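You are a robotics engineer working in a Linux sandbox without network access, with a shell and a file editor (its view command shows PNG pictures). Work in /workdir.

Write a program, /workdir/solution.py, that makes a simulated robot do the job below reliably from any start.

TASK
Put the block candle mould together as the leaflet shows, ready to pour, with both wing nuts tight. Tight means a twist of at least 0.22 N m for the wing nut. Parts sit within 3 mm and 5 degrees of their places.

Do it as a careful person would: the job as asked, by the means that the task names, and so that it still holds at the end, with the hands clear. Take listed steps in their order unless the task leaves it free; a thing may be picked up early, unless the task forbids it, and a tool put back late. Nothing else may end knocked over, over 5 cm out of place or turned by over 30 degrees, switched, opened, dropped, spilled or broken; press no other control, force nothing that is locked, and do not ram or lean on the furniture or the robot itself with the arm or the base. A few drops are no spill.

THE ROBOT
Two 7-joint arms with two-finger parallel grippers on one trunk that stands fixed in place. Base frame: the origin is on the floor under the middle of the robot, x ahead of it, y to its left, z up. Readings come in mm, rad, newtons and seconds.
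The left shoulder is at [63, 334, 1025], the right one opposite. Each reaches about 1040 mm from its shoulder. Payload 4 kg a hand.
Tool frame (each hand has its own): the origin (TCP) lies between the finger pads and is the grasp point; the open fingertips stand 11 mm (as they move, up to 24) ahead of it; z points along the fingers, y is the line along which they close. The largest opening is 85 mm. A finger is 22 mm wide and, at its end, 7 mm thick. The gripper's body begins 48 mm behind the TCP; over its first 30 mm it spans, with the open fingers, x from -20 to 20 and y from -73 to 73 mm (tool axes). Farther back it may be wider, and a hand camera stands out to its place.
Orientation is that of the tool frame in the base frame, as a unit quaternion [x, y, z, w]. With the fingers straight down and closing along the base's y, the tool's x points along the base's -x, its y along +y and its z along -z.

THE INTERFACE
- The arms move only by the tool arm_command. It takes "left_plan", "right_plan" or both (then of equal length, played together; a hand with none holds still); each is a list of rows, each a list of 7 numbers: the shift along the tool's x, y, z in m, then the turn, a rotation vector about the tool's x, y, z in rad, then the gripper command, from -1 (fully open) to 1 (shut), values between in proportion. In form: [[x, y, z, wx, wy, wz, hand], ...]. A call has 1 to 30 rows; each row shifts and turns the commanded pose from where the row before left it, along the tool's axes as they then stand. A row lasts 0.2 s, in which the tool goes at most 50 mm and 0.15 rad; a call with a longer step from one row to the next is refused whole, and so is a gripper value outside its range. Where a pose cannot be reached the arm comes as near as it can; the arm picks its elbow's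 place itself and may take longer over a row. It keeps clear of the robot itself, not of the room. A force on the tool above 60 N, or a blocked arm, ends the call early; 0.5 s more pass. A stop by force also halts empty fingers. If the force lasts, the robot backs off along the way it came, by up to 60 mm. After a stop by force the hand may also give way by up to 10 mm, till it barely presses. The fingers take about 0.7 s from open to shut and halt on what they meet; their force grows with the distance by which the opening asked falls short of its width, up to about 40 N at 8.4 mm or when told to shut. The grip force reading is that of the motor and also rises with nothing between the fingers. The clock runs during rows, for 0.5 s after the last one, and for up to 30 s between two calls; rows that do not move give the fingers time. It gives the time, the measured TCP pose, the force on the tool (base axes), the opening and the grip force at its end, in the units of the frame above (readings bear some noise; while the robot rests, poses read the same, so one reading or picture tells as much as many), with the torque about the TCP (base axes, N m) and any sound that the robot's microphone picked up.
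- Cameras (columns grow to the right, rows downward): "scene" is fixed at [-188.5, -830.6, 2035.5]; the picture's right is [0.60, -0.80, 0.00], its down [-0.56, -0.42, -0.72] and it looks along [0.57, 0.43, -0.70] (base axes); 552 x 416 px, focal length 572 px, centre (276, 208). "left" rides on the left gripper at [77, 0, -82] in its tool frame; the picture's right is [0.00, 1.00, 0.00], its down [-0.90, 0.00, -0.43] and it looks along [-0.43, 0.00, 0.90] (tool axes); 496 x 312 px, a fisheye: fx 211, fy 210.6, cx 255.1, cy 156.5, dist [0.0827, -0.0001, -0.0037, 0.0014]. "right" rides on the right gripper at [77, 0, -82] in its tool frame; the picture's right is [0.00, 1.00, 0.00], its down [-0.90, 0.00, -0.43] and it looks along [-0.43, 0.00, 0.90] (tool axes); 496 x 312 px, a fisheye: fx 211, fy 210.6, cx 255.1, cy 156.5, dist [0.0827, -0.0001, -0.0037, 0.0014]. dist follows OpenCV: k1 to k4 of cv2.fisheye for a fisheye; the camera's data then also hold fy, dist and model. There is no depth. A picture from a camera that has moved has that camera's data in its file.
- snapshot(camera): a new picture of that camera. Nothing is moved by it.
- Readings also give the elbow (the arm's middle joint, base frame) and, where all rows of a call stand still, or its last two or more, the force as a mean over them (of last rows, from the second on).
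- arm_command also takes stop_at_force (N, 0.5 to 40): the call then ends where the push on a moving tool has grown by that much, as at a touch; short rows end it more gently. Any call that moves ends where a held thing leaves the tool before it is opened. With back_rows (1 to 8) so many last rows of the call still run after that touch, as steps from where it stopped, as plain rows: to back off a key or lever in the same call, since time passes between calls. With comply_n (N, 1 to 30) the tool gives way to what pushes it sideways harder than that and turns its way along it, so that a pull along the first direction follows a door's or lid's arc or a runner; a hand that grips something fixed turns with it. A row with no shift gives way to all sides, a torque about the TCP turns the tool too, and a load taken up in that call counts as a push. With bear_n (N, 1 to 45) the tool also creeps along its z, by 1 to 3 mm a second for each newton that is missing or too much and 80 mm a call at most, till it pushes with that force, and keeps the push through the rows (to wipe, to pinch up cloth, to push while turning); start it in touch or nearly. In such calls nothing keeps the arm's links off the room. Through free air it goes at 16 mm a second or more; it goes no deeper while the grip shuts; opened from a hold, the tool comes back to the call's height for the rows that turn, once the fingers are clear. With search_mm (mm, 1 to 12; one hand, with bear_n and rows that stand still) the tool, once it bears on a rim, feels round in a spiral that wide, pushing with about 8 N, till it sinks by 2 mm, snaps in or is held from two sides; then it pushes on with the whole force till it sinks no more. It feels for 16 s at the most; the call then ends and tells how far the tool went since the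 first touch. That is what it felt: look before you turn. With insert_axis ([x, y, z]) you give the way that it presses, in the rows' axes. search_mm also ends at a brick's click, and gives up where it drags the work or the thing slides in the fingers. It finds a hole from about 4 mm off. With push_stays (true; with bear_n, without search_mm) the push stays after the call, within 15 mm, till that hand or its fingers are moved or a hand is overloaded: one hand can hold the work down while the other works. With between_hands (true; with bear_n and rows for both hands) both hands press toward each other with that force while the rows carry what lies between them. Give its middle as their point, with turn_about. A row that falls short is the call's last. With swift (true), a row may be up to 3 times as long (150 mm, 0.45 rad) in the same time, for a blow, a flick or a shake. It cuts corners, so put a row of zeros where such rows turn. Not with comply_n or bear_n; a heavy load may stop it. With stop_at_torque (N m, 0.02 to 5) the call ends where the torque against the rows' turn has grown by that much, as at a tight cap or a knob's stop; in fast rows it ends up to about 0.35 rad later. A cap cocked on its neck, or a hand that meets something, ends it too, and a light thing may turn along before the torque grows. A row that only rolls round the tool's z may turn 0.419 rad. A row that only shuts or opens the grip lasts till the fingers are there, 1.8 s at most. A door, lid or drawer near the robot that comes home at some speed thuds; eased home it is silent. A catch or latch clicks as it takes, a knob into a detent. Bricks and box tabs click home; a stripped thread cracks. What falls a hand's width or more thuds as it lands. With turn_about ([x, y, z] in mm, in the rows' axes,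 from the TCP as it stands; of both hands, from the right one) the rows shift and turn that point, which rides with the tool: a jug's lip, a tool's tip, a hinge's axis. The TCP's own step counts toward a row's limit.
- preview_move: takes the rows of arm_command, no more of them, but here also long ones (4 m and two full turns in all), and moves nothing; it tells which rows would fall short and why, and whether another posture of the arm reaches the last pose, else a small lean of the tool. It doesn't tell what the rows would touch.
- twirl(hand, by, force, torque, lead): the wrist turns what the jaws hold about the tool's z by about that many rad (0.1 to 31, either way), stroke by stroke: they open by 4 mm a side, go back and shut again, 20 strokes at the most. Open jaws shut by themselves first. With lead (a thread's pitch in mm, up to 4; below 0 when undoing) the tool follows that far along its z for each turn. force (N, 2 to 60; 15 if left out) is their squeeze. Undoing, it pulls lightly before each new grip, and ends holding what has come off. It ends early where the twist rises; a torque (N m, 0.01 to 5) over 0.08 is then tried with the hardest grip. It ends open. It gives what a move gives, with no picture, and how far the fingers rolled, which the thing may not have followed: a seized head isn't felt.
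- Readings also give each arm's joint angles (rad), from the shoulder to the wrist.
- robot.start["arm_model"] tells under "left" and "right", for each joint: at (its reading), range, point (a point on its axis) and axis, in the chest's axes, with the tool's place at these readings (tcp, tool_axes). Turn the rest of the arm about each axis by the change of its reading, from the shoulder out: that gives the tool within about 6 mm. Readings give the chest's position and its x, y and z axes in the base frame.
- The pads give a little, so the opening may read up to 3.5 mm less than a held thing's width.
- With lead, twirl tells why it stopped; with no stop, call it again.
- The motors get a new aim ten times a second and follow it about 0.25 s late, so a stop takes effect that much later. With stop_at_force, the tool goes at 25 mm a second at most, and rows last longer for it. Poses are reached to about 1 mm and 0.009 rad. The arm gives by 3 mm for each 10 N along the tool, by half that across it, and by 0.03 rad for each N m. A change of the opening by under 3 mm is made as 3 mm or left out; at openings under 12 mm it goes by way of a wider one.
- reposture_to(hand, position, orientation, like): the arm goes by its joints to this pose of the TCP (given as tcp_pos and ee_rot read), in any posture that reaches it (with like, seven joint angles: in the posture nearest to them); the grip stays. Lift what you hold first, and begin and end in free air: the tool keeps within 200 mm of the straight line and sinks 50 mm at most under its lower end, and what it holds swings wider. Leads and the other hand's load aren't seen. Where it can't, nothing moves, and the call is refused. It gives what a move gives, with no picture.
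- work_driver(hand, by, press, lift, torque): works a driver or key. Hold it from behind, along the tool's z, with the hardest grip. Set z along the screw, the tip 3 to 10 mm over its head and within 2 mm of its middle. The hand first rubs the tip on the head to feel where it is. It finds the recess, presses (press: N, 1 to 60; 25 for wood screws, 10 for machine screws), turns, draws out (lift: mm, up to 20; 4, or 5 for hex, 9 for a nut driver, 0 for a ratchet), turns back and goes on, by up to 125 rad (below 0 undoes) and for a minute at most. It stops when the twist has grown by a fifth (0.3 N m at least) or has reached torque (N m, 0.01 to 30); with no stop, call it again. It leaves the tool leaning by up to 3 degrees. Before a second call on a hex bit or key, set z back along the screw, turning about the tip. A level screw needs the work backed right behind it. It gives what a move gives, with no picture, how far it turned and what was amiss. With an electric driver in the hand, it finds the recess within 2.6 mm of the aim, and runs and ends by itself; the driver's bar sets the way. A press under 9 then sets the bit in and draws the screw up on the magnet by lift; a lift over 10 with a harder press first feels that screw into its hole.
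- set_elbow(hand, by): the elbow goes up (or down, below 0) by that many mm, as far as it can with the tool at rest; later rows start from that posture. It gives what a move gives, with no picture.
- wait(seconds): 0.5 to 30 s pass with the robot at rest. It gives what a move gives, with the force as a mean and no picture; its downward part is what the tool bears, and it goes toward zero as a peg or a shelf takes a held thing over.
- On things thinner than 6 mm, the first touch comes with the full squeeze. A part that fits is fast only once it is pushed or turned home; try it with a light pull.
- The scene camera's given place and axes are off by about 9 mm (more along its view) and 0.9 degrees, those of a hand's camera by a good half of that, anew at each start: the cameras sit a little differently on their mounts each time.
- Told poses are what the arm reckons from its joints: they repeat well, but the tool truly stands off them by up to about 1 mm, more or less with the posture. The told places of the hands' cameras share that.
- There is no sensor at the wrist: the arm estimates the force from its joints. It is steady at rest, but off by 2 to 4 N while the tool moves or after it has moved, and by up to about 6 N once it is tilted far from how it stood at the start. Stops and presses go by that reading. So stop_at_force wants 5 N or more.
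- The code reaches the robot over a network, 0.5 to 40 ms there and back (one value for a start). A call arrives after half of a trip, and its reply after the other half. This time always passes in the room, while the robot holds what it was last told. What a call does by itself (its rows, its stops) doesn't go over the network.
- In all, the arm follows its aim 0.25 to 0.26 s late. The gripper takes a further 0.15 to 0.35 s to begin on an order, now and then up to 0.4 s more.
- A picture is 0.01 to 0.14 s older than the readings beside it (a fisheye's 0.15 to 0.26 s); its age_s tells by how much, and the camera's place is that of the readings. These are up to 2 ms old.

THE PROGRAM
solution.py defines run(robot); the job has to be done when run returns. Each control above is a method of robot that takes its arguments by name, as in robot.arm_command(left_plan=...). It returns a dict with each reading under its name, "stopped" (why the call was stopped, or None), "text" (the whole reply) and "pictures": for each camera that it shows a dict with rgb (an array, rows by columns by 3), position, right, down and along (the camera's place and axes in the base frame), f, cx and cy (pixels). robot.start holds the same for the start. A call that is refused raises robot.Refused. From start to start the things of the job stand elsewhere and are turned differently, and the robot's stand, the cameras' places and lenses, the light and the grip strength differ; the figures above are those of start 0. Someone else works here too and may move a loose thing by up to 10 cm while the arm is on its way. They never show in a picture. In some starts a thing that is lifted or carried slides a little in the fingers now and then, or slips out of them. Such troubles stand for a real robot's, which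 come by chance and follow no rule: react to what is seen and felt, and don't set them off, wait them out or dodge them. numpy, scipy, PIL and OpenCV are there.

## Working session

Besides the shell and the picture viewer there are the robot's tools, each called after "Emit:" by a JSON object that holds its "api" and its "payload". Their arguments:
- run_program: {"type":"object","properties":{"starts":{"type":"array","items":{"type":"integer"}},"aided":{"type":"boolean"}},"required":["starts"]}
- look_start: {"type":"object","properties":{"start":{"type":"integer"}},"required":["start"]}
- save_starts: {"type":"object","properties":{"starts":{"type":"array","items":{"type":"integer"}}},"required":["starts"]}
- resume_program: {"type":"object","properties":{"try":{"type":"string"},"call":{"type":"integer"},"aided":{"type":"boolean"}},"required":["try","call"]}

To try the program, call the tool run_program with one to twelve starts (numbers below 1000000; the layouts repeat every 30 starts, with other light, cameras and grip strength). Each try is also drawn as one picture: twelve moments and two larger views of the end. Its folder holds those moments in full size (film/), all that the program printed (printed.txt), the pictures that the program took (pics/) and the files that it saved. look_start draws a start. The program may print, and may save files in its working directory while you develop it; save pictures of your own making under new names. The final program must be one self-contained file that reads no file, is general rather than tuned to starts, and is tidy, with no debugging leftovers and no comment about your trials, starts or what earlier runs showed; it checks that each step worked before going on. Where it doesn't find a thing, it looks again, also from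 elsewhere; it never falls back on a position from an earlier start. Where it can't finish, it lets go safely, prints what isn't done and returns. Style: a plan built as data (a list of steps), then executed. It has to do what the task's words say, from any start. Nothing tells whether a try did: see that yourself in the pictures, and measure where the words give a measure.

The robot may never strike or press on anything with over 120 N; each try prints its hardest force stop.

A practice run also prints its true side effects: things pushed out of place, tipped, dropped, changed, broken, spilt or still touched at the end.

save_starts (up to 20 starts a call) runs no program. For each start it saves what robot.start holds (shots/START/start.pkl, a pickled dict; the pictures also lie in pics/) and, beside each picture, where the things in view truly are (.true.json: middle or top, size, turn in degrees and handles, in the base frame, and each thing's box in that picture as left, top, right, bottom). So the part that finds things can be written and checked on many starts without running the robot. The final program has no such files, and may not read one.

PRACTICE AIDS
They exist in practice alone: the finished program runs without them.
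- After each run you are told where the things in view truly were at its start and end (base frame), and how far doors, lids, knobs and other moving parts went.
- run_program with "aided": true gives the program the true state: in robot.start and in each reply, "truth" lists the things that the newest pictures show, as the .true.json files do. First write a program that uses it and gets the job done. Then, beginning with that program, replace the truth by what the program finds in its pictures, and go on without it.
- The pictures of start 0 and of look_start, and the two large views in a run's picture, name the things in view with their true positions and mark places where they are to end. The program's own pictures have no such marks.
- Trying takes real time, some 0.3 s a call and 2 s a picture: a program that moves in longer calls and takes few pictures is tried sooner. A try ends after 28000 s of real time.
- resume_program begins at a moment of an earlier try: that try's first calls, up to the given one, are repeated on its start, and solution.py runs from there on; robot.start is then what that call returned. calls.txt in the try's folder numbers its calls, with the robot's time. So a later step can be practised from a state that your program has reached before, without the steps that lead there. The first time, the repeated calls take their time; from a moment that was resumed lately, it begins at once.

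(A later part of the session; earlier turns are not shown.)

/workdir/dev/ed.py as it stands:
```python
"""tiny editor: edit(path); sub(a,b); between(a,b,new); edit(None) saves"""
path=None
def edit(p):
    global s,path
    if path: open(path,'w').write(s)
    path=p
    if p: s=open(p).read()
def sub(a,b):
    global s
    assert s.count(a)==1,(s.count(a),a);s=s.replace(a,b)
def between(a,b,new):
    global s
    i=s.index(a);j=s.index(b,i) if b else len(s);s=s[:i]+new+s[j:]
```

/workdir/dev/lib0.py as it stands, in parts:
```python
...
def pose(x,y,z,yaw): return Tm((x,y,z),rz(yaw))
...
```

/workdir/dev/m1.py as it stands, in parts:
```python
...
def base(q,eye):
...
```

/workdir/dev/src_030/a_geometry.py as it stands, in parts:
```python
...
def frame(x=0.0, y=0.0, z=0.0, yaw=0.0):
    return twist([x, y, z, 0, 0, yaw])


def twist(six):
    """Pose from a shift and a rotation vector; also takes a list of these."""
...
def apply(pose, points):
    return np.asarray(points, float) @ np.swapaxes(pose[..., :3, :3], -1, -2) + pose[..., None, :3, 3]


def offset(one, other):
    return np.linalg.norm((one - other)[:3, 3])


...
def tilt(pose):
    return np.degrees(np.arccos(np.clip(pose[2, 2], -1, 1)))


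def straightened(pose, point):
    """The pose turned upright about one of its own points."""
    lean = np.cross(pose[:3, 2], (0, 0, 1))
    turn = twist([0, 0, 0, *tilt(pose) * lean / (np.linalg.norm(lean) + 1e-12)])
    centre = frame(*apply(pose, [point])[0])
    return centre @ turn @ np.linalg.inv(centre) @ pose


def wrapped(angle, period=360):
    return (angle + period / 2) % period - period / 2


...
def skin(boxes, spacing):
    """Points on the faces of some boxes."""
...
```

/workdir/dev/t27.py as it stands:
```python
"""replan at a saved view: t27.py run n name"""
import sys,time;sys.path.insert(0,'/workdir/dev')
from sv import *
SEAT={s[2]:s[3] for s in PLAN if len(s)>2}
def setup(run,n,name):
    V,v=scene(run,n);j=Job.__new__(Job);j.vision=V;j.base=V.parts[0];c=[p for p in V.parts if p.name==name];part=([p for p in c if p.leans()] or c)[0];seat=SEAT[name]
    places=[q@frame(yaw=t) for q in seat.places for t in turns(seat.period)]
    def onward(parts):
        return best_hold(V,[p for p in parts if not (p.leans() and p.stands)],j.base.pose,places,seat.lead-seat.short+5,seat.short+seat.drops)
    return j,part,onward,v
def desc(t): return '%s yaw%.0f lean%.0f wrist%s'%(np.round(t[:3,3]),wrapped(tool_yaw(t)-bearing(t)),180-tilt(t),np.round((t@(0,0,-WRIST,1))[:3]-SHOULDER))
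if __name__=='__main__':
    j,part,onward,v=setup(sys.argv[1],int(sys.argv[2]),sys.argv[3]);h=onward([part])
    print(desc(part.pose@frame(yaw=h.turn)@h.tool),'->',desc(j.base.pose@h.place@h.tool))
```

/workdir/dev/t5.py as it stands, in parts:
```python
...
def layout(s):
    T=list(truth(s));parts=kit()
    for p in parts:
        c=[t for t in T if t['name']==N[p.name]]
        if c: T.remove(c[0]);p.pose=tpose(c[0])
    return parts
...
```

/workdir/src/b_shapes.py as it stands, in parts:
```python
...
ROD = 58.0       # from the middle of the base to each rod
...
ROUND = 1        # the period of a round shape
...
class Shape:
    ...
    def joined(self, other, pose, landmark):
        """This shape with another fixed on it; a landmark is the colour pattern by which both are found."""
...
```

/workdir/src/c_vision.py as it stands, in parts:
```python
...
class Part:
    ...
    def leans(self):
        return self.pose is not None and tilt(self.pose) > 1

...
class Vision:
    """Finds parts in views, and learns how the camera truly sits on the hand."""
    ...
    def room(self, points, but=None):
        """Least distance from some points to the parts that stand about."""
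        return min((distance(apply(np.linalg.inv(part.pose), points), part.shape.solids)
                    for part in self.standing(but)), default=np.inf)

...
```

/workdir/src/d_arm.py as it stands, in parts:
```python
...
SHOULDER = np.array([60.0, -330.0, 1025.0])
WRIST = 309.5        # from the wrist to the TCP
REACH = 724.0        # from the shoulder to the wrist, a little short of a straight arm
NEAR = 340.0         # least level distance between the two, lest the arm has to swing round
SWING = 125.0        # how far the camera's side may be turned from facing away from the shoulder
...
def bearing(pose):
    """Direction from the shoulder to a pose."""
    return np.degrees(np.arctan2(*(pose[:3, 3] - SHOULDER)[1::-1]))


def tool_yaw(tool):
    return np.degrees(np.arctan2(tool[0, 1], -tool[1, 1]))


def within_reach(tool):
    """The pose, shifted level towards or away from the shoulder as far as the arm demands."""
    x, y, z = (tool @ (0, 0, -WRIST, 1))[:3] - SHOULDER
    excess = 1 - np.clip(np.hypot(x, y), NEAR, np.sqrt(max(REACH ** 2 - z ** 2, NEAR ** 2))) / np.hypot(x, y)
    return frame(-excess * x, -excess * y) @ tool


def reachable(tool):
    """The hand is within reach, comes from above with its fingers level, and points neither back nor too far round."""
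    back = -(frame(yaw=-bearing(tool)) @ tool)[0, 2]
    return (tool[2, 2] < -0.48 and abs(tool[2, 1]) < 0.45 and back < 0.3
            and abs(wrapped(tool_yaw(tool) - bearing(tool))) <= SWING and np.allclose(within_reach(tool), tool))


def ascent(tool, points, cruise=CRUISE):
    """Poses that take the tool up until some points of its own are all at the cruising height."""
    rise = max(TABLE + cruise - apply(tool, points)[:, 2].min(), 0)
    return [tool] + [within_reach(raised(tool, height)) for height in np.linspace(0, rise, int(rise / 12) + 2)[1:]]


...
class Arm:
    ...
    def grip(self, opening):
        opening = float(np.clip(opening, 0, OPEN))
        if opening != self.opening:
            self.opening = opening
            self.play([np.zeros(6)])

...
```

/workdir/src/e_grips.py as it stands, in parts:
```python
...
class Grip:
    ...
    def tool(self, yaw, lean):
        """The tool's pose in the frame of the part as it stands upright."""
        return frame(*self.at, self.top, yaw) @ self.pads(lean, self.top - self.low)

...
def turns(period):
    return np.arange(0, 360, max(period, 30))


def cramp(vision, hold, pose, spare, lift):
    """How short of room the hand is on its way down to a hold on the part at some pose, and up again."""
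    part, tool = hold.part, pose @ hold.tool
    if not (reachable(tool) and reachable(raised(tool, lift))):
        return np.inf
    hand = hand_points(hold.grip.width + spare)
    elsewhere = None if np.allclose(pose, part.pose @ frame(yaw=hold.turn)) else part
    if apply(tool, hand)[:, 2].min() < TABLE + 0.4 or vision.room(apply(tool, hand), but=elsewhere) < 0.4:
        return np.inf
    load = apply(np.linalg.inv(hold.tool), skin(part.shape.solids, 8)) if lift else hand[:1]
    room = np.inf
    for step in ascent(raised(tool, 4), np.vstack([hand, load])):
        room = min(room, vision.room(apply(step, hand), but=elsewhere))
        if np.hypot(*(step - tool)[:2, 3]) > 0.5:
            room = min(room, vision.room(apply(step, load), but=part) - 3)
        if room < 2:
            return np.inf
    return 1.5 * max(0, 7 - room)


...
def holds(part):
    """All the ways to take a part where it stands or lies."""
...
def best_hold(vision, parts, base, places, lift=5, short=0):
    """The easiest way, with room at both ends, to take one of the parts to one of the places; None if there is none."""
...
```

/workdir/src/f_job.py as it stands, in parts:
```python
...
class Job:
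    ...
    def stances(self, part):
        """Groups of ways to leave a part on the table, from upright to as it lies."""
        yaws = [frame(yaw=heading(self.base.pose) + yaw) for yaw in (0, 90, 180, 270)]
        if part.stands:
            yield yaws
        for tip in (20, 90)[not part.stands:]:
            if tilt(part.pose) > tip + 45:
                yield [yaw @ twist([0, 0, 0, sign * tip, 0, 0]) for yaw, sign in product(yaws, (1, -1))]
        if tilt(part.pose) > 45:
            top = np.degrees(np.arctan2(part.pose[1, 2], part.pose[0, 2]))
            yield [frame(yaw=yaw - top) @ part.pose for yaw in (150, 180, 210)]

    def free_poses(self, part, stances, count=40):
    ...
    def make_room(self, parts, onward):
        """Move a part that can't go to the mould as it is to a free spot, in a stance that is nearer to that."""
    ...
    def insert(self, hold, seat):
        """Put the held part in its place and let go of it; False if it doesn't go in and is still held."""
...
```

```bash
cd /workdir && cat > /tmp/e.py <<'EOF'
from ed import *
edit('src/d_arm.py')
sub('''WRIST = 309.5        # from the wrist to the TCP
''','''UPPER_ARM, FOREARM = 420.7, 314.4
WRIST = 309.5        # from the wrist to the TCP
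BEND = 113.0         # how far the wrist may bend, a little short of its stop
''')
between('''def reachable(tool):''','''def ascent(''','''def wrist_bend(tool):
    """The angle between the forearm and the fingers when the elbow is up."""
    x, y, z = (tool @ (0, 0, -WRIST, 1))[:3] - SHOULDER
    level, span = np.hypot(x, y), np.linalg.norm((x, y, z))
    slope = np.arctan2(z, level) - np.arccos(min((span ** 2 + FOREARM ** 2 - UPPER_ARM ** 2) / (2 * span * FOREARM), 1))
    return np.degrees(np.arccos(tool[:3, 2] @ (x / level * np.cos(slope), y / level * np.cos(slope), np.sin(slope))))


def reachable(tool):
    """The hand is within reach, comes from above with its fingers level, and is neither turned nor bent too far."""
    return (tool[2, 2] < -0.48 and abs(tool[2, 1]) < 0.45 and abs(wrapped(tool_yaw(tool) - bearing(tool))) <= SWING
            and offset(within_reach(tool), tool) < 0.1 and wrist_bend(tool) < BEND)


''')
edit('src/e_grips.py')
sub('''        if room < 2:
            return np.inf''','''        if room < 2 or wrist_bend(step) > BEND:
            return np.inf''')
edit(None)
EOF
PYTHONPATH=dev python3 /tmp/e.py; cat > dev/t28.py <<'EOF'
"""kinematic recovery on random resting poses: t28.py name count [seed]"""
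import sys,time;sys.path.insert(0,'/workdir/dev')
from t27 import *
from t5 import layout
from multiprocessing import Pool
def world(s,name,second=False):
    parts=layout(s);V=Vision(parts);base=parts[0]
    if parts[2].pose is None: return None
    if parts[1].pose is None: parts[1].pose=frame(724,70,900,-90)
    done=[];filled=[]
    for st in PLAN[2:]:
        if len(st)<3: continue
        n,seat=st[2:];c=[p for p in parts if p.name==n]
        free=[q for q in seat.places if not any(np.allclose(q,f) for f in filled)]
        if n==name and not (second and len(free)>1): break
        filled.append(free[0]);parts.remove(c[0]);base.shape=base.shape.joined(c[0].shape,free[0],False)
    if c[0].pose is None: return None
    if PLAN.index(st)>7:
        d=max(np.hypot(*((base.pose@frame(x))[:2,3]-SHOULDER[:2])) for x in (-ROD,ROD));base.pose=frame(min(631-d,0))@base.pose
    j=Job.__new__(Job);j.vision=V;j.base=base;places=[q@frame(yaw=t) for q in free for t in turns(seat.period)]
    return j,c[0],lambda parts:best_hold(V,[p for p in parts if not (p.leans() and p.stands)],base.pose,places,seat.lead-seat.short+5,seat.short+seat.drops)
REST={'pin':[(88,0)],'funnel':[(66,0),(66,0),(180,0)],'half':[(0,90),(0,-90),(90,0),(-90,0),(180,0)],'nut':[(90,0),(75,0),(180,0),(0,50)],'seal':[(180,0)],'bridge':[(0,0),(90,0)]}
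def settle(part,V,R,xy):
    pts=skin(part.shape.solids,6);P=apply(R,pts);rack=V.parts[2];q=apply(np.linalg.inv(rack.pose),[(*xy,900)])[0]
    return frame(*(xy-P[:,:2].mean(0)),900+8*(max(abs(q[:2]))<100)-P[:,2].min())@R
def recover(j,part,onward,out):
    class Done(Exception): pass
    def take(h):
        out.append('g%d %s -> %s tilt%.0f'%(list(part.grips).index(h.grip),desc(part.pose@frame(yaw=h.turn)@h.tool),desc(h.place@h.tool),tilt(h.place)))
        part.pose=h.place
        if 1<tilt(part.pose)<25: part.pose=straightened(part.pose,part.shape.middle);part.pose[2,3]=900
        return False
    j.take=take
    for k in range(5):
        if onward([part]): return k
        try: j.make_room([part],onward)
        except Trouble: return -1
    return -2
def one(k):
    name=sys.argv[1];rng=np.random.default_rng(k);w=None
    while w is None: w=world(rng.integers(30),name,k%2)
    j,part,onward=w;o=part.pose[:2,3].copy()
    while True:
        a,b=REST[name][rng.integers(len(REST[name]))];xy=o+rng.normal(0,60,2)-(30*(name=='pin'),0)
        part.pose=settle(part,j.vision,frame(yaw=rng.uniform(0,360))@twist([0,0,0,a,b,0]),xy)
        P=apply(part.pose,skin(part.shape.solids,6))
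        if j.vision.room(P,but=part)>0.3 and P[:,0].min()>495: break
    if part.shape.period==ROUND: part.pose=part.pose@frame(yaw=np.degrees(np.arctan2(part.pose[2,1],part.pose[2,0])))
    if part.reversible and tilt(part.pose)>91: part.pose=part.pose@frame(*part.shape.middle)@twist([0,0,0,180,0,0])@frame(*-part.shape.middle)
    up=wrapped(np.degrees(np.arctan2(part.pose[1,2],part.pose[0,2]))-bearing(part.pose));room=j.vision.room(P[P[:,2]>P[:,2].min()+2]+(0,0,6),but=part)
    t0=time.time();out=[];r=recover(j,part,onward,out)
    return r,'%d rest%s xy%s top%.0f room%.0f %.0fs'%(k,(a,b),np.round(xy),up,room,time.time()-t0),out
if __name__=='__main__':
    n=int(sys.argv[2]);s=int(sys.argv[3]) if len(sys.argv)>3 else 0;R=Pool(2).map(one,range(s,s+n),1)
    print(sys.argv[1],dict(zip(*[x.tolist() for x in np.unique([r[0] for r in R],return_counts=True)])),'max time',max(int(r[1].split()[-1][:-1]) for r in R))
    for r in R:
        if r[0]<0 or n==1: print(r[0],r[1],*(r[2] if n==1 else [len(r[2])]),sep='\n  ' if n==1 else ' ')
EOF
export OMP_NUM_THREADS=1 OPENBLAS_NUM_THREADS=1; time python3 dev/t28.py pin 40
```

```text
pin {-1: 17, 0: 7, 1: 15, 2: 1} max time 3
-1 2 rest(88, 0) xy[ 790. -400.] top-18 room20 0s 0
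-1 5 rest(88, 0) xy[ 608. -471.] top31 room9 0s 0
-1 6 rest(88, 0) xy[ 780. -571.] top68 room20 0s 0
-1 10 rest(88, 0) xy[ 669. -489.] top-24 room2 0s 0
-1 11 rest(88, 0) xy[ 681. -408.] top-40 room3 0s 0
-1 13 rest(88, 0) xy[ 689. -504.] top16 room6 0s 0
-1 15 rest(88, 0) xy[ 735. -543.] top-86 room1 0s 0
-1 19 rest(88, 0) xy[ 822. -310.] top69 room20 0s 0
-1 20 rest(88, 0) xy[ 783. -312.] top102 room20 0s 0
-1 23 rest(88, 0) xy[ 790. -505.] top68 room17 0s 0
-1 26 rest(88, 0) xy[ 665. -387.] top-24 room2 0s 0
-1 28 rest(88, 0) xy[ 699. -413.] top-131 room7 1s 0
-1 34 rest(88, 0) xy[ 657. -523.] top-78 room7 1s 0
-1 35 rest(88, 0) xy[ 789. -358.] top80 room9 0s 0
-1 37 rest(88, 0) xy[ 764. -400.] top-41 room5 0s 0
-1 38 rest(88, 0) xy[ 630. -397.] top-39 room9 0s 0
-1 39 rest(88, 0) xy[ 822. -436.] top159 room3 0s 0
real	0m16.089s
user	0m29.842s
sys	0m0.677s
```

```bash
cd /workdir && cat > /tmp/e.py <<'EOF'
from ed import *
edit('dev/t28.py')
sub('''    t0=time.time();out=[];''','''    H=list(holds(part));can=sum(cramp(j.vision,h,part.pose@frame(yaw=h.turn),h.grip.spare,part.lift)<np.inf for h in H);q=apply(np.linalg.inv(j.vision.parts[2].pose)@part.pose,[(0,0,105)])[0]
    t0=time.time();out=[];''')
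sub('''room%.0f %.0fs'%(k,(a,b),np.round(xy),up,room,''','''room%.0f holds %d/%d rack%s %.0fs'%(k,(a,b),np.round(xy),up,room,can,len(H),np.round(q[:2]),''')
edit(None)
EOF
PYTHONPATH=dev python3 /tmp/e.py; export OMP_NUM_THREADS=1 OPENBLAS_NUM_THREADS=1; python3 dev/t28.py pin 40
```

```text
pin {-1: 17, 0: 7, 1: 15, 2: 1} max time 3
-1 2 rest(88, 0) xy[ 790. -400.] top-18 room20 holds 17/44 rack[-130.  168.] 0s 0
-1 5 rest(88, 0) xy[ 608. -471.] top31 room9 holds 35/64 rack[-30.   3.] 0s 0
-1 6 rest(88, 0) xy[ 780. -571.] top68 room20 holds 4/40 rack[ 86. 162.] 0s 0
-1 10 rest(88, 0) xy[ 669. -489.] top-24 room2 holds 17/60 rack[18. 23.] 0s 0
-1 11 rest(88, 0) xy[ 681. -408.] top-40 room3 holds 14/60 rack[-58.  38.] 0s 0
-1 13 rest(88, 0) xy[ 689. -504.] top16 room6 holds 15/52 rack[52. 30.] 0s 0
-1 15 rest(88, 0) xy[ 735. -543.] top-86 room1 holds 0/47 rack[ 73. 106.] 0s 0
-1 19 rest(88, 0) xy[ 822. -310.] top69 room20 holds 5/32 rack[-138.  173.] 0s 0
-1 20 rest(88, 0) xy[ 783. -312.] top102 room20 holds 0/0 rack[-160.  137.] 0s 0
-1 23 rest(88, 0) xy[ 790. -505.] top68 room17 holds 0/40 rack[-77. 152.] 0s 0
-1 26 rest(88, 0) xy[ 665. -387.] top-24 room2 holds 0/60 rack[-107.   43.] 0s 0
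-1 28 rest(88, 0) xy[ 699. -413.] top-131 room7 holds 0/98 rack[-64.  23.] 1s 0
-1 34 rest(88, 0) xy[ 657. -523.] top-78 room7 holds 12/136 rack[64. 35.] 1s 0
-1 35 rest(88, 0) xy[ 789. -358.] top80 room9 holds 0/32 rack[-91. 137.] 0s 0
-1 37 rest(88, 0) xy[ 764. -400.] top-41 room5 holds 5/44 rack[-104.  112.] 0s 0
-1 38 rest(88, 0) xy[ 630. -397.] top-39 room9 holds 36/68 rack[-70.  -2.] 0s 0
-1 39 rest(88, 0) xy[ 822. -436.] top159 room3 holds 0/44 rack[-17. 110.] 0s 0
```

```bash
cd /workdir && cat > /tmp/e.py <<'EOF'
from ed import *
edit('src/f_job.py')
sub('''            yield [frame(yaw=yaw - top) @ part.pose for yaw in (150, 180, 210)]
''','''            for yaws in ((180, 210, 240), (120, 150, 270, 300), (60, 90, 330, 0)):
                yield [frame(yaw=yaw - top) @ part.pose for yaw in yaws]
''')
edit(None)
EOF
PYTHONPATH=dev python3 /tmp/e.py; export OMP_NUM_THREADS=1 OPENBLAS_NUM_THREADS=1; python3 dev/t28.py pin 40; for n in half nut funnel; do python3 dev/t28.py $n 30 | sed 's/ rack.*\]//'; done
```

```text
pin {-1: 16, 0: 7, 1: 15, 2: 2} max time 3
-1 2 rest(88, 0) xy[ 790. -400.] top-18 room20 holds 17/44 rack[-130.  168.] 0s 0
-1 5 rest(88, 0) xy[ 608. -471.] top31 room9 holds 35/64 rack[-30.   3.] 0s 0
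-1 6 rest(88, 0) xy[ 780. -571.] top68 room20 holds 4/40 rack[ 86. 162.] 0s 0
-1 10 rest(88, 0) xy[ 669. -489.] top-24 room2 holds 17/60 rack[18. 23.] 0s 0
-1 11 rest(88, 0) xy[ 681. -408.] top-40 room3 holds 14/60 rack[-58.  38.] 0s 0
-1 13 rest(88, 0) xy[ 689. -504.] top16 room6 holds 15/52 rack[52. 30.] 0s 0
-1 15 rest(88, 0) xy[ 735. -543.] top-86 room1 holds 0/47 rack[ 73. 106.] 0s 0
-1 19 rest(88, 0) xy[ 822. -310.] top69 room20 holds 5/32 rack[-138.  173.] 0s 0
-1 20 rest(88, 0) xy[ 783. -312.] top102 room20 holds 0/0 rack[-160.  137.] 0s 0
-1 23 rest(88, 0) xy[ 790. -505.] top68 room17 holds 0/40 rack[-77. 152.] 0s 0
-1 26 rest(88, 0) xy[ 665. -387.] top-24 room2 holds 0/60 rack[-107.   43.] 0s 0
-1 28 rest(88, 0) xy[ 699. -413.] top-131 room7 holds 0/98 rack[-64.  23.] 1s 0
-1 35 rest(88, 0) xy[ 789. -358.] top80 room9 holds 0/32 rack[-91. 137.] 0s 0
-1 37 rest(88, 0) xy[ 764. -400.] top-41 room5 holds 5/44 rack[-104.  112.] 0s 0
-1 38 rest(88, 0) xy[ 630. -397.] top-39 room9 holds 36/68 rack[-70.  -2.] 0s 0
-1 39 rest(88, 0) xy[ 822. -436.] top159 room3 holds 0/44 rack[-17. 110.] 1s 0
half {-2: 2, -1: 21, 1: 4, 2: 1, 3: 2} max time 93
-1 0 rest(180, 0) xy[628. -17.] top173 room20 holds 0/297 14s 0
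-1 1 rest(-90, 0) xy[674.  22.] top174 room5 holds 0/56 23s 0
-1 4 rest(90, 0) xy[642.   7.] top-59 room20 holds 0/48 7s 0
-1 5 rest(180, 0) xy[640. 104.] top-111 room20 holds 0/122 25s 0
-1 6 rest(90, 0) xy[626. 113.] top-8 room10 holds 0/40 5s 0
-1 7 rest(-90, 0) xy[680. 118.] top138 room14 holds 0/40 18s 0
-1 8 rest(180, 0) xy[654.  24.] top15 room20 holds 0/184 11s 0
-2 9 rest(0, 90) xy[552. 301.] top-60 room20 holds 15/16 93s 5
-1 10 rest(180, 0) xy[599.   8.] top-68 room9 holds 0/224 17s 0
-1 11 rest(90, 0) xy[668. 154.] top-149 room20 holds 0/40 23s 0
-1 12 rest(0, -90) xy[688. 100.] top128 room4 holds 0/112 13s 0
-2 13 rest(0, 90) xy[578. 259.] top-50 room20 holds 34/36 91s 5
-1 14 rest(180, 0) xy[684.  36.] top152 room20 holds 0/144 10s 0
-1 15 rest(180, 0) xy[602. 168.] top-7 room20 holds 0/48 20s 0
-1 16 rest(-90, 0) xy[668.  78.] top158 room11 holds 0/50 5s 0
-1 18 rest(180, 0) xy[702.  27.] top89 room4 holds 0/72 7s 0
-1 19 rest(180, 0) xy[684.  91.] top-11 room20 holds 0/40 15s 0
-1 20 rest(-90, 0) xy[633. -37.] top-78 room6 holds 0/112 6s 0
-1 21 rest(-90, 0) xy[672.  34.] top94 room20 holds 0/0 18s 0
-1 22 rest(90, 0) xy[621.  13.] top100 room20 holds 0/178 9s 0
-1 23 rest(-90, 0) xy[685. 126.] top97 room13 holds 0/0 14s 0
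-1 24 rest(-90, 0) xy[596.  70.] top-106 room18 holds 0/148 7s 0
-1 26 rest(-90, 0) xy[645.  54.] top121 room17 holds 0/100 6s 0
Still running in the background as job /tmp/bash_jobs.1000/b390c1d6163c (pid 10320).
```

```bash
cd /workdir && kill -- -$(cat /tmp/bash_jobs.1000/b390c1d6163c/pid); cat > /tmp/q.py <<'EOF'
import sys;sys.path.insert(0,'/workdir/dev')
from drops import *
R={}
for d in D:
    t=d['truth']
    R.setdefault(d['name'],[]).append('%d/%d'%(t['tilt'],t['centre'][2]-900) if t else '?')
for k,v in R.items(): print(k,' '.join(sorted(v,key=lambda s:int(s.split('/')[0]) if s!='?' else 999)))
EOF
python3 /tmp/q.py; for s in 0 1 4 6 7 11 19 21; do grep -h 'search \(nut\|bridge\)' runs/032_start$s/log.txt | sed 's/  */ /g; s/\[ /[/g; s/\.0//g; s/ \[[-0-9. ]*\] / /' | cut -c1-130; done; grep -c make_room runs/032_*/log.txt
```

```text
seal 0/6 0/6 0/6 0/6 0/6 0/6 2/21 12/14 21/19 153/20 180/6
half 0/45 0/45 0/45 0/45 0/61 0/45 81/24 90/-886 94/13 94/13 94/13 94/13 94/22 94/13 94/13 94/22 94/13 94/13 94/13 94/13 94/13 94/13
narrow band 0/7 0/7 0/7 0/7 0/7 0/7 0/7 0/7 0/7 0/7 158/20 180/7
bridge 0/21 0/21 0/21 0/21 0/21 0/21 0/21 0/21 0/21 0/21 8/17 22/17
nut 0/18 0/18 0/18 0/18 0/18 0/18 0/10 0/18 0/18 0/18 0/18 0/18 0/18 0/18 0/18 0/10 0/18 0/18 89/19 90/15 115/14 115/14 115/14 115/6
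pin 1/68 1/68 1/68 2/68 2/68 2/68 24/60 83/45 88/4 88/4 88/20 113/27
funnel 0/63 0/63 0/63 0/63 0/63 0/63 0/63 63/18 71/58 71/57 71/58 71/58
wide band 0/7 0/7 0/7 0/7 0/7 0/7 14/13 20/19
 search bridge m0.83 [614.6 -483.6 921. ] tilt 0 [([615, -484, 921], 0)]
 search nut m0.58 [579.6 -498. 909.3] tilt 83 [([687, -454, 918], 0), ([574, -493, 910], 180)]
 search nut m0.59 [578.4 -495.6 915.1] tilt 85 [([687, -454, 918], 0), ([574, -493, 910], 180)]
 search nut m0.59 [577.7 -494.6 915.5] tilt 87 [([687, -454, 918], 0), ([574, -493, 910], 180)]
 search nut m0.66 [577.1 -492.1 915.9] tilt 147 [([687, -454, 918], 0), ([574, -493, 910], 180)]
 search bridge m0.89 [581.8 -432.1 921. ] tilt 0 [([582, -431, 921], 0)]
 search nut m0.81 [625.1 -517.8 920.4] tilt 15 [([659, -447, 918], 0), ([626, -517, 920], 14)]
 search bridge m0.82 [578.2 -455.3 921. ] tilt 0 [([577, -455, 921], 0)]
 search nut m0.91 [643.6 -500.7 918.2] tilt 0 [([643, -411, 918], 0), ([642, -500, 918], 0)]
 search bridge m0.84 [561.4 -451.3 921. ] tilt 0 [([561, -451, 921], 0)]
 search nut m0.80 [621.4 -504.2 918.3] tilt 0 [([632, -415, 918], 0), ([621, -504, 918], 0)]
 search bridge m0.78 [614.1 -504.5 921. ] tilt 0 [([614, -505, 921], 0)]
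 search nut m0.79 [693.4 -518.4 918.2] tilt 0 [([656, -436, 918], 0), ([693, -518, 918], 0)]
 search bridge m0.79 [587.1 -454.7 921. ] tilt 0 [([588, -455, 921], 0)]
 search nut m0.84 [654.9 -461.4 918.2] tilt 0 [([651, -409, 918], 0), ([655, -461, 918], 0)]
 search bridge m0.94 [609.7 -450.6 921. ] tilt 0 [([610, -451, 921], 0)]
 search nut m0.86 [678.3 -460.2 918.2] tilt 0 [([667, -396, 918], 0), ([678, -460, 918], 0)]
 search bridge m0.80 [564.4 -449.8 921. ] tilt 0 [([564, -450, 921], 0)]
 search nut m0.86 [639.8 -437.3 918.2] tilt 0 [([629, -402, 918], 0), ([639, -438, 918], 0)]
runs/032_start0/log.txt:0
runs/032_start1/log.txt:3
runs/032_start11/log.txt:2
runs/032_start19/log.txt:1
runs/032_start21/log.txt:0
runs/032_start4/log.txt:1
runs/032_start6/log.txt:14
runs/032_start7/log.txt:16
```

```bash
cd /workdir && ls && wc -l src/* && cat build.sh && cat src/a_geometry.py src/b_shapes.py
```

```text
__pycache__
build.sh
dev
lg.sh
lg2.sh
log.txt
pics
runs
shots
solution.py
src
start0
sum.sh
view
  119 src/a_geometry.py
  220 src/b_shapes.py
  466 src/c_vision.py
  156 src/d_arm.py
  157 src/e_grips.py
  547 src/f_job.py
 1665 total
#!/bin/bash
# ./build.sh [debug [RUN STEP [experiment.py]]]   (env STOP=n: skip steps from n on)
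cd /workdir; cat src/[a-y]_*.py > solution.py
[ "$1" = debug ] && cat dev/footer.py >> solution.py
[ -n "$2" ] && python3 dev/embed.py $2 $3 >> solution.py
[ -n "$4" ] && cat $4 >> solution.py
[ -n "$STOP" ] && echo "_STOP = $STOP" >> solution.py
[ -n "$ONLY" ] && echo "_ONLY = [$ONLY]" >> solution.py
[ -n "$INJECT" ] && echo "_INJECT += '$INJECT'.split(',')" >> solution.py
python3 -m py_compile solution.py && wc -l solution.py
"""Put the block candle mould together with the right arm and its hand camera.

Lengths are in mm, angles in degrees, and poses are 4 x 4 matrices.  Every part is
described by a model of its edges and solids.  The models are fitted to the pictures,
both where the parts stand and while they are held, and they also decide which grip
has room.  PLAN, at the end of the file, lists the steps in the leaflet's order.
"""
from contextlib import suppress
from dataclasses import dataclass, replace
from itertools import product
from typing import Callable, Optional

import cv2
import numpy as np
from scipy.spatial.transform import Rotation

TABLE = 900.0


class Trouble(Exception):
    """A step can't be finished."""


class Slipped(Trouble):
    """The part is no longer in the fingers."""


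class Blocked(Trouble):
    """A move didn't get through."""


# ---------------------------------------------------------------------- geometry

def frame(x=0.0, y=0.0, z=0.0, yaw=0.0):
    return twist([x, y, z, 0, 0, yaw])


def twist(six):
    """Pose from a shift and a rotation vector; also takes a list of these."""
    six = np.asarray(six, float)
    pose = np.zeros(six.shape[:-1] + (4, 4))
    pose[..., :3, :3] = Rotation.from_rotvec(six[..., 3:], degrees=True).as_matrix()
    pose[..., :3, 3] = six[..., :3]
    pose[..., 3, 3] = 1
    return pose


def difference(start, end):
    """Shift and rotation vector that lead from one pose to another, in the first one's axes."""
    step = np.linalg.inv(start) @ end
    return np.r_[step[:3, 3], Rotation.from_matrix(step[:3, :3]).as_rotvec(degrees=True)]


def apply(pose, points):
    return np.asarray(points, float) @ np.swapaxes(pose[..., :3, :3], -1, -2) + pose[..., None, :3, 3]


def offset(one, other):
    return np.linalg.norm((one - other)[:3, 3])


def raised(pose, height):
    return frame(z=height) @ pose


def heading(pose):
    return np.degrees(np.arctan2(pose[1, 0], pose[0, 0]))


def tilt(pose):
    return np.degrees(np.arccos(np.clip(pose[2, 2], -1, 1)))


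def straightened(pose, point):
    """The pose turned upright about one of its own points."""
    lean = np.cross(pose[:3, 2], (0, 0, 1))
    turn = twist([0, 0, 0, *tilt(pose) * lean / (np.linalg.norm(lean) + 1e-12)])
    centre = frame(*apply(pose, [point])[0])
    return centre @ turn @ np.linalg.inv(centre) @ pose


def wrapped(angle, period=360):
    return (angle + period / 2) % period - period / 2


def pointing(yaw, lean):
    """Tool with its fingers down, leaning towards the direction yaw, its camera on that side."""
    return frame(yaw=yaw) @ twist([0, 0, 0, 0, -lean, 0]) @ np.diag([1.0, -1.0, -1.0, 1.0])


def box(x0, x1, y0, y1, z0, z1):
    return np.sort(np.array([[x0, y0, z0], [x1, y1, z1]], float), axis=0)


def skin(boxes, spacing):
    """Points on the faces of some boxes."""
    points = []
    for low, high in boxes:
        axes = [np.linspace(a, b, int(np.ceil((b - a) / spacing)) + 1) for a, b in zip(low, high)]
        grid = np.stack(np.meshgrid(*axes), -1).reshape(-1, 3)
        points.append(grid[((grid == low) | (grid == high)).any(1)])
    return np.vstack(points)


def distance(points, boxes, limit=20):
    """Least distance between any of the points and any of the boxes, up to a limit."""
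    points = points[((points > boxes.min((0, 1)) - limit) & (points < boxes.max((0, 1)) + limit)).all(1)]
    outside = np.maximum(boxes[:, :1] - points, points - boxes[:, 1:]).clip(0)
    return np.sqrt((outside ** 2).sum(2).min(initial=limit ** 2))


def screened(points, eye, boxes):
    """Which of the points are hidden from the eye by the boxes."""
    ray = eye - points
    ray[np.abs(ray) < 1e-9] = 1e-9
    a, b = (boxes[:, :1] + 0.15 - points) / ray, (boxes[:, 1:] - 0.15 - points) / ray
    enter, leave = np.minimum(a, b).max(2), np.maximum(a, b).min(2)
    return ((leave > enter.clip(0)) & (enter < 1)).any(0)


# ------------------------------------------------------------------------ shapes
# An edge is a set of rows (x, y, z, and the edge's direction there).  A shape's origin
# is at its foot, and its x runs along the line of the two rods when it is in place.

ROD = 58.0       # from the middle of the base to each rod
POUR = 13.3      # from the middle of the bridge to the hole for the funnel
ROUND = 1        # the period of a round shape


def line(*corners, spacing=3.0):
    rows = []
    for a, b in zip(np.array(corners[:-1], float), np.array(corners[1:], float)):
        length = np.linalg.norm(b - a)
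        count = int(np.clip(round(length / spacing), 1, 24))
        along = 0.06 + 0.88 * (np.arange(count)[:, None] + 0.5) / count
        rows.append(np.hstack([a + (b - a) * along, np.tile((b - a) / length, (count, 1))]))
    return np.vstack(rows)


def oblong(x, y, z, spacing=3.0):
    return line((x, y, z), (-x, y, z), (-x, -y, z), (x, -y, z), (x, y, z), spacing=spacing)


def bracket(x, y, z):
    return line((0, y, z), (x, y, z), (x, -y, z), (0, -y, z))


def circle(x, radius, z):
    angle = np.linspace(0, 2 * np.pi, int(np.clip(3 * radius, 8, 40)), endpoint=False)
    cos, sin, zero = np.cos(angle), np.sin(angle), 0 * angle
    return np.stack([x + radius * cos, radius * sin, z + zero, -sin, cos, zero], 1)


def walls(x, y, wall, z0, z1, x0=None):
    """The four walls of a ring, or the three of a half that begins at x0."""
    start = -x if x0 is None else x0
    ends = [box(k * x, k * (x - wall), -y, y, z0, z1) for k in ((1, -1) if x0 is None else (1,))]
    return ends + [box(start, x, k * y, k * (y - wall), z0, z1) for k in (1, -1)]


def column(x, radius, z0, z1):
    wide, narrow = 0.92 * radius, 0.39 * radius
    return [box(x - wide, x + wide, -narrow, narrow, z0, z1), box(x - narrow, x + narrow, -wide, wide, z0, z1),
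            box(x - 0.7 * radius, x + 0.7 * radius, -0.7 * radius, 0.7 * radius, z0, z1)]


def red(r, g, b):
    return (r - np.maximum(g, b)) / (r + 25)


def blue(r, g, b):
    return (b - r) / (b + 25)


def yellow(r, g, b):
    return (np.minimum(r, g) - b - 0.7 * np.abs(r - g)) / (g + 25)


def purple(r, g, b):
    return (np.minimum(r, b) - g) / (b + 25)


def wood(r, g, b):
    return (r - b / 2) / 255


def pale(r, g, b):
    return np.sqrt(np.minimum(np.minimum(r, g), b) / 255)


def dark(r, g, b):
    return 1 - r / 255


@dataclass
class Shape:
    edges: list              # sharp edges
    solids: list             # boxes that fill it
    paint: Callable          # how strongly a pixel has its colour
    inside: list             # points that show this colour from above ...
    outside: list            # ... and points beside them that don't
    contrast: float          # least difference in paint between the two
    period: float = 180      # it looks the same after this turn
    posts: tuple = ()        # upright cones (x, foot, its radius, top, its radius) that show an outline
    cell: float = 1.5        # step of the search for it
    tints: tuple = ()        # the paints of the first solids, if not that of the whole; None may look like any

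    def __post_init__(self):
        self.edges, self.inside, self.outside = (np.vstack(rows) for rows in (self.edges, self.inside, self.outside))
        self.solids = np.array(self.solids)
        self.tints += (self.paint,) * (len(self.solids) - len(self.tints))
        self.middle = (self.solids.min((0, 1)) + self.solids.max((0, 1))) / 2

    def filling(self, count, chance):
        """Points all through the coloured solids."""
        low, high = self.solids[[tint is self.paint for tint in self.tints]].transpose(1, 0, 2)
        chosen = chance.choice(len(low), count, p=(high - low).prod(1) / (high - low).prod(1).sum())
        return chance.uniform(low[chosen], high[chosen])

    def shift(self, one, other):
        """The farthest that any of it moves between two poses."""
        return np.linalg.norm(apply(one - other, self.edges[:, :3]), axis=1).max()

    def outline(self, eye):
        """The sharp edges, and the sides of the posts as they are seen from the eye."""
        rows = [self.edges]
        for x, foot, lower, top, upper in self.posts:
            touch = (lower + (upper - lower) * (eye[2] - foot) / (top - foot)) / np.hypot(eye[1], eye[0] - x)
            for sign in (1, -1) * int(abs(touch) < 1):
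                angle = np.arctan2(eye[1], eye[0] - x) + sign * np.arccos(touch)
                ends = [(x + r * np.cos(angle), r * np.sin(angle), z) for z, r in ((foot, lower), (top, upper))]
                rows.append(line(*ends, spacing=4))
        return np.vstack(rows)

    def joined(self, other, pose, landmark):
        """This shape with another fixed on it; a landmark is the colour pattern by which both are found."""
        corners = apply(pose, [list(product(*solid.T)) for solid in other.solids])
        edges = np.hstack([apply(pose, other.edges[:, :3]), other.edges[:, 3:] @ pose[:3, :3].T])
        both = replace(self, edges=[self.edges, edges], tints=self.tints + other.tints,
                       solids=[*self.solids, *np.stack([corners.min(1), corners.max(1)], 1)])
        if landmark:
            both.paint, both.contrast = other.paint, other.contrast / 2
            both.inside, both.outside = apply(pose, other.inside[:, :3]), apply(pose, other.outside[:, :3])
        return both


def base_shape():
    rods = (-ROD, ROD)
    return Shape(
        edges=[oblong(85, 55, 15.5, 7), oblong(18.2, 13.2, 32), oblong(19.7, 14.7, 29.6), oblong(19.7, 14.7, 16),
               oblong(4.75, 4.75, 32), *(circle(x, 6, 110) for x in rods)],
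        solids=[box(-85, 85, -55, 55, 0, 15.5), box(-19.7, 19.7, -14.7, 14.7, 0, 29.6),
                box(-18.2, 18.2, -13.2, 13.2, 0, 32),
                *(b for x in rods for b in column(x, 6, 0, 110) + column(x, 3, 110, 133))],
        posts=[p for x in rods for p in ((x, 16, 6, 110, 6), (x, 110, 3, 132, 3))],
        paint=pale, contrast=0.15, tints=(None,),
        inside=[oblong(16, 11, 32, 6), *(circle(x, 1.5, 132) for x in rods)],
        outside=[oblong(25, 20, 32, 8), *(circle(x, 9, 132)[::3] for x in rods)])


def seal_shape():
    return Shape(edges=[oblong(32, 27, 0), oblong(32, 27, 11.6), oblong(29.2, 24.2, 11.6),
                        oblong(20.5, 15.5, 0), oblong(20.5, 15.5, 4)],
                 solids=walls(32, 27, 2.8, 0, 11.6) + walls(32, 27, 11.5, 0, 4), paint=red, contrast=0.15,
                 inside=[oblong(29, 24, 8, 6), oblong(24, 19, 8, 8)],
                 outside=[oblong(37, 32, 8, 7), oblong(15, 10, 8, 6)])


def half_shape():
    edges, solids, foot = [bracket(20.2, 15.2, 0), bracket(20.2, 15.2, 90)], [], 0
    for x, y, top in ((28.5, 23.5, 27.2), (26, 21, 61), (23, 18, 89.5)):
        edges += [bracket(x, y, foot), bracket(x, y, top)]
        edges += [line((a, k * b, foot), (a, k * b, top), spacing=6)
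                  for a, b in ((x, y), (0, y), (0, 15.2)) for k in (1, -1)]
        solids += walls(x, y, y - 15.2, 0, top, x0=0)
        foot = top + 0.9
    return Shape(edges, solids, paint=pale, contrast=0.1, period=360, cell=1.0,
                 inside=[bracket(21.6, 16.6, 90)], outside=[bracket(17.6, 12.6, 90), bracket(25.6, 20.6, 90)[::2]])


def band_shape(x, y, paint):
    return Shape(edges=[oblong(x - k, y - k, z) for k in (0, 4) for z in (0, 14)], solids=walls(x, y, 4, 0, 14),
                 paint=paint, contrast=0.12, inside=[oblong(x - 2, y - 2, 13, 5)],
                 outside=[oblong(x + 6, y + 6, 13, 8), oblong(x - 11, y - 11, 13, 8)])


def bridge_shape():
    return Shape(
        edges=[oblong(72, 12, 10, 4), oblong(72, 12, 0, 6), circle(-ROD, 3.6, 10), circle(ROD, 3.6, 10),
               circle(0, 1.85, 10), circle(POUR, 4.5, 10)],
        solids=[box(-72, 72, -12, 12, 0, 10)], paint=dark, contrast=0.15, period=360,
        inside=[oblong(68, 8, 10, 8)], outside=[oblong(78, 18, 10, 8)])


def nut_shape():
    wing = ((5.5, 10), (13, 21), (16, 21), (18, 18), (17.5, 13), (7, 3))
    return Shape(
        edges=[circle(0, 6.8, 10), circle(0, 3, 10), circle(0, 7, 0),
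               *(line(*((k * x, y, z) for x, z in wing)) for k in (1, -1) for y in (1.5, -1.5))],
        solids=column(0, 7, 0, 10) + [box(k * a, k * b, -1.5, 1.5, z0, z1) for k in (1, -1)
                                      for a, b, z0, z1 in ((7, 10, 6, 12), (10, 13, 9, 16.5), (13, 16.5, 12.5, 20.5))],
        posts=[(0, 0, 7, 10, 7)], paint=yellow, contrast=0.04, cell=1.0,
        inside=[circle(0, 5.5, 9), *(line((k * 8, 0, 10), (k * 17, 0, 18), spacing=1.5) for k in (1, -1))],
        outside=[circle(0, 12, 9)[np.abs(circle(0, 12, 9)[:, 1]) > 6]])


def pin_shape():
    return Shape(edges=[circle(0, 5.3, 112.5), circle(0, 5.5, 97), circle(0, 1.5, 0), circle(0, 1.6, 0)],
                 solids=column(0, 1.4, 0.5, 97) + column(0, 5.5, 97, 112.5),
                 posts=[(0, 97, 5.5, 112, 5.5), (0, 0, 1.5, 97, 1.5)],
                 paint=yellow, contrast=0.08, period=ROUND, cell=1.0, tints=(pale,) * 3,
                 inside=[circle(0, 3.5, 110), circle(0, 3.5, 102)], outside=[circle(0, 12, 106)])


def funnel_shape():
    return Shape(edges=[circle(0, 22, 67), circle(0, 22, 57), circle(0, 6, 15), circle(0, 4, 0)],
                 solids=column(0, 22, 57, 67) + column(0, 13, 46, 57) + column(0, 4, 0, 46),
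                 posts=[(0, 0, 4, 35, 4), (0, 35, 4, 57, 22), (0, 57, 22, 67, 22)],
                 paint=purple, contrast=0.1, period=ROUND,
                 inside=[circle(0, 19, 66), circle(0, 10, 66)], outside=[circle(0, 26, 66)])


def leaflet_shape():
    def across(x, z):
        return x, 0.51 * z, z
    return Shape(edges=[line(across(-210, 130), across(-210, 2), across(210, 2), across(210, 130), spacing=10)],
                 solids=[box(-210, 210, 0.51 * z + 5, 190, z, z + 10) for z in range(0, 270, 10)],
                 paint=pale, contrast=0.1, period=360, cell=3.0, tints=(None,) * 27,
                 inside=[line(across(-204, 60), across(-204, 8), across(204, 8), across(204, 60), spacing=25)],
                 outside=[line((-220, 30, 60), (-220, -10, 8), (220, -10, 8), (220, 30, 60), spacing=25)])


def rack_shape():
    return Shape(edges=[oblong(100, 100, 8, 10), oblong(95, 20, 44, 10) + (0, 70, 0, 0, 0, 0)],
                 solids=[box(-100, 100, -100, 100, 0, 7.5), box(-95, 95, 50, 90, 0, 43.5),
                         *(box(x - 3, x + 3, -90, -50, 0, 15.5) for x in (-40, 40))],
                 paint=wood, contrast=0.15, period=360, cell=3.0, tints=(None,) * 4,
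                 inside=[line((94, 40, 8), (94, -94, 8), (-94, -94, 8), (-94, 40, 8), spacing=20)],
                 outside=[line((107, 40, 8), (107, -107, 8), (-107, -107, 8), (-107, 40, 8), spacing=20)])
```

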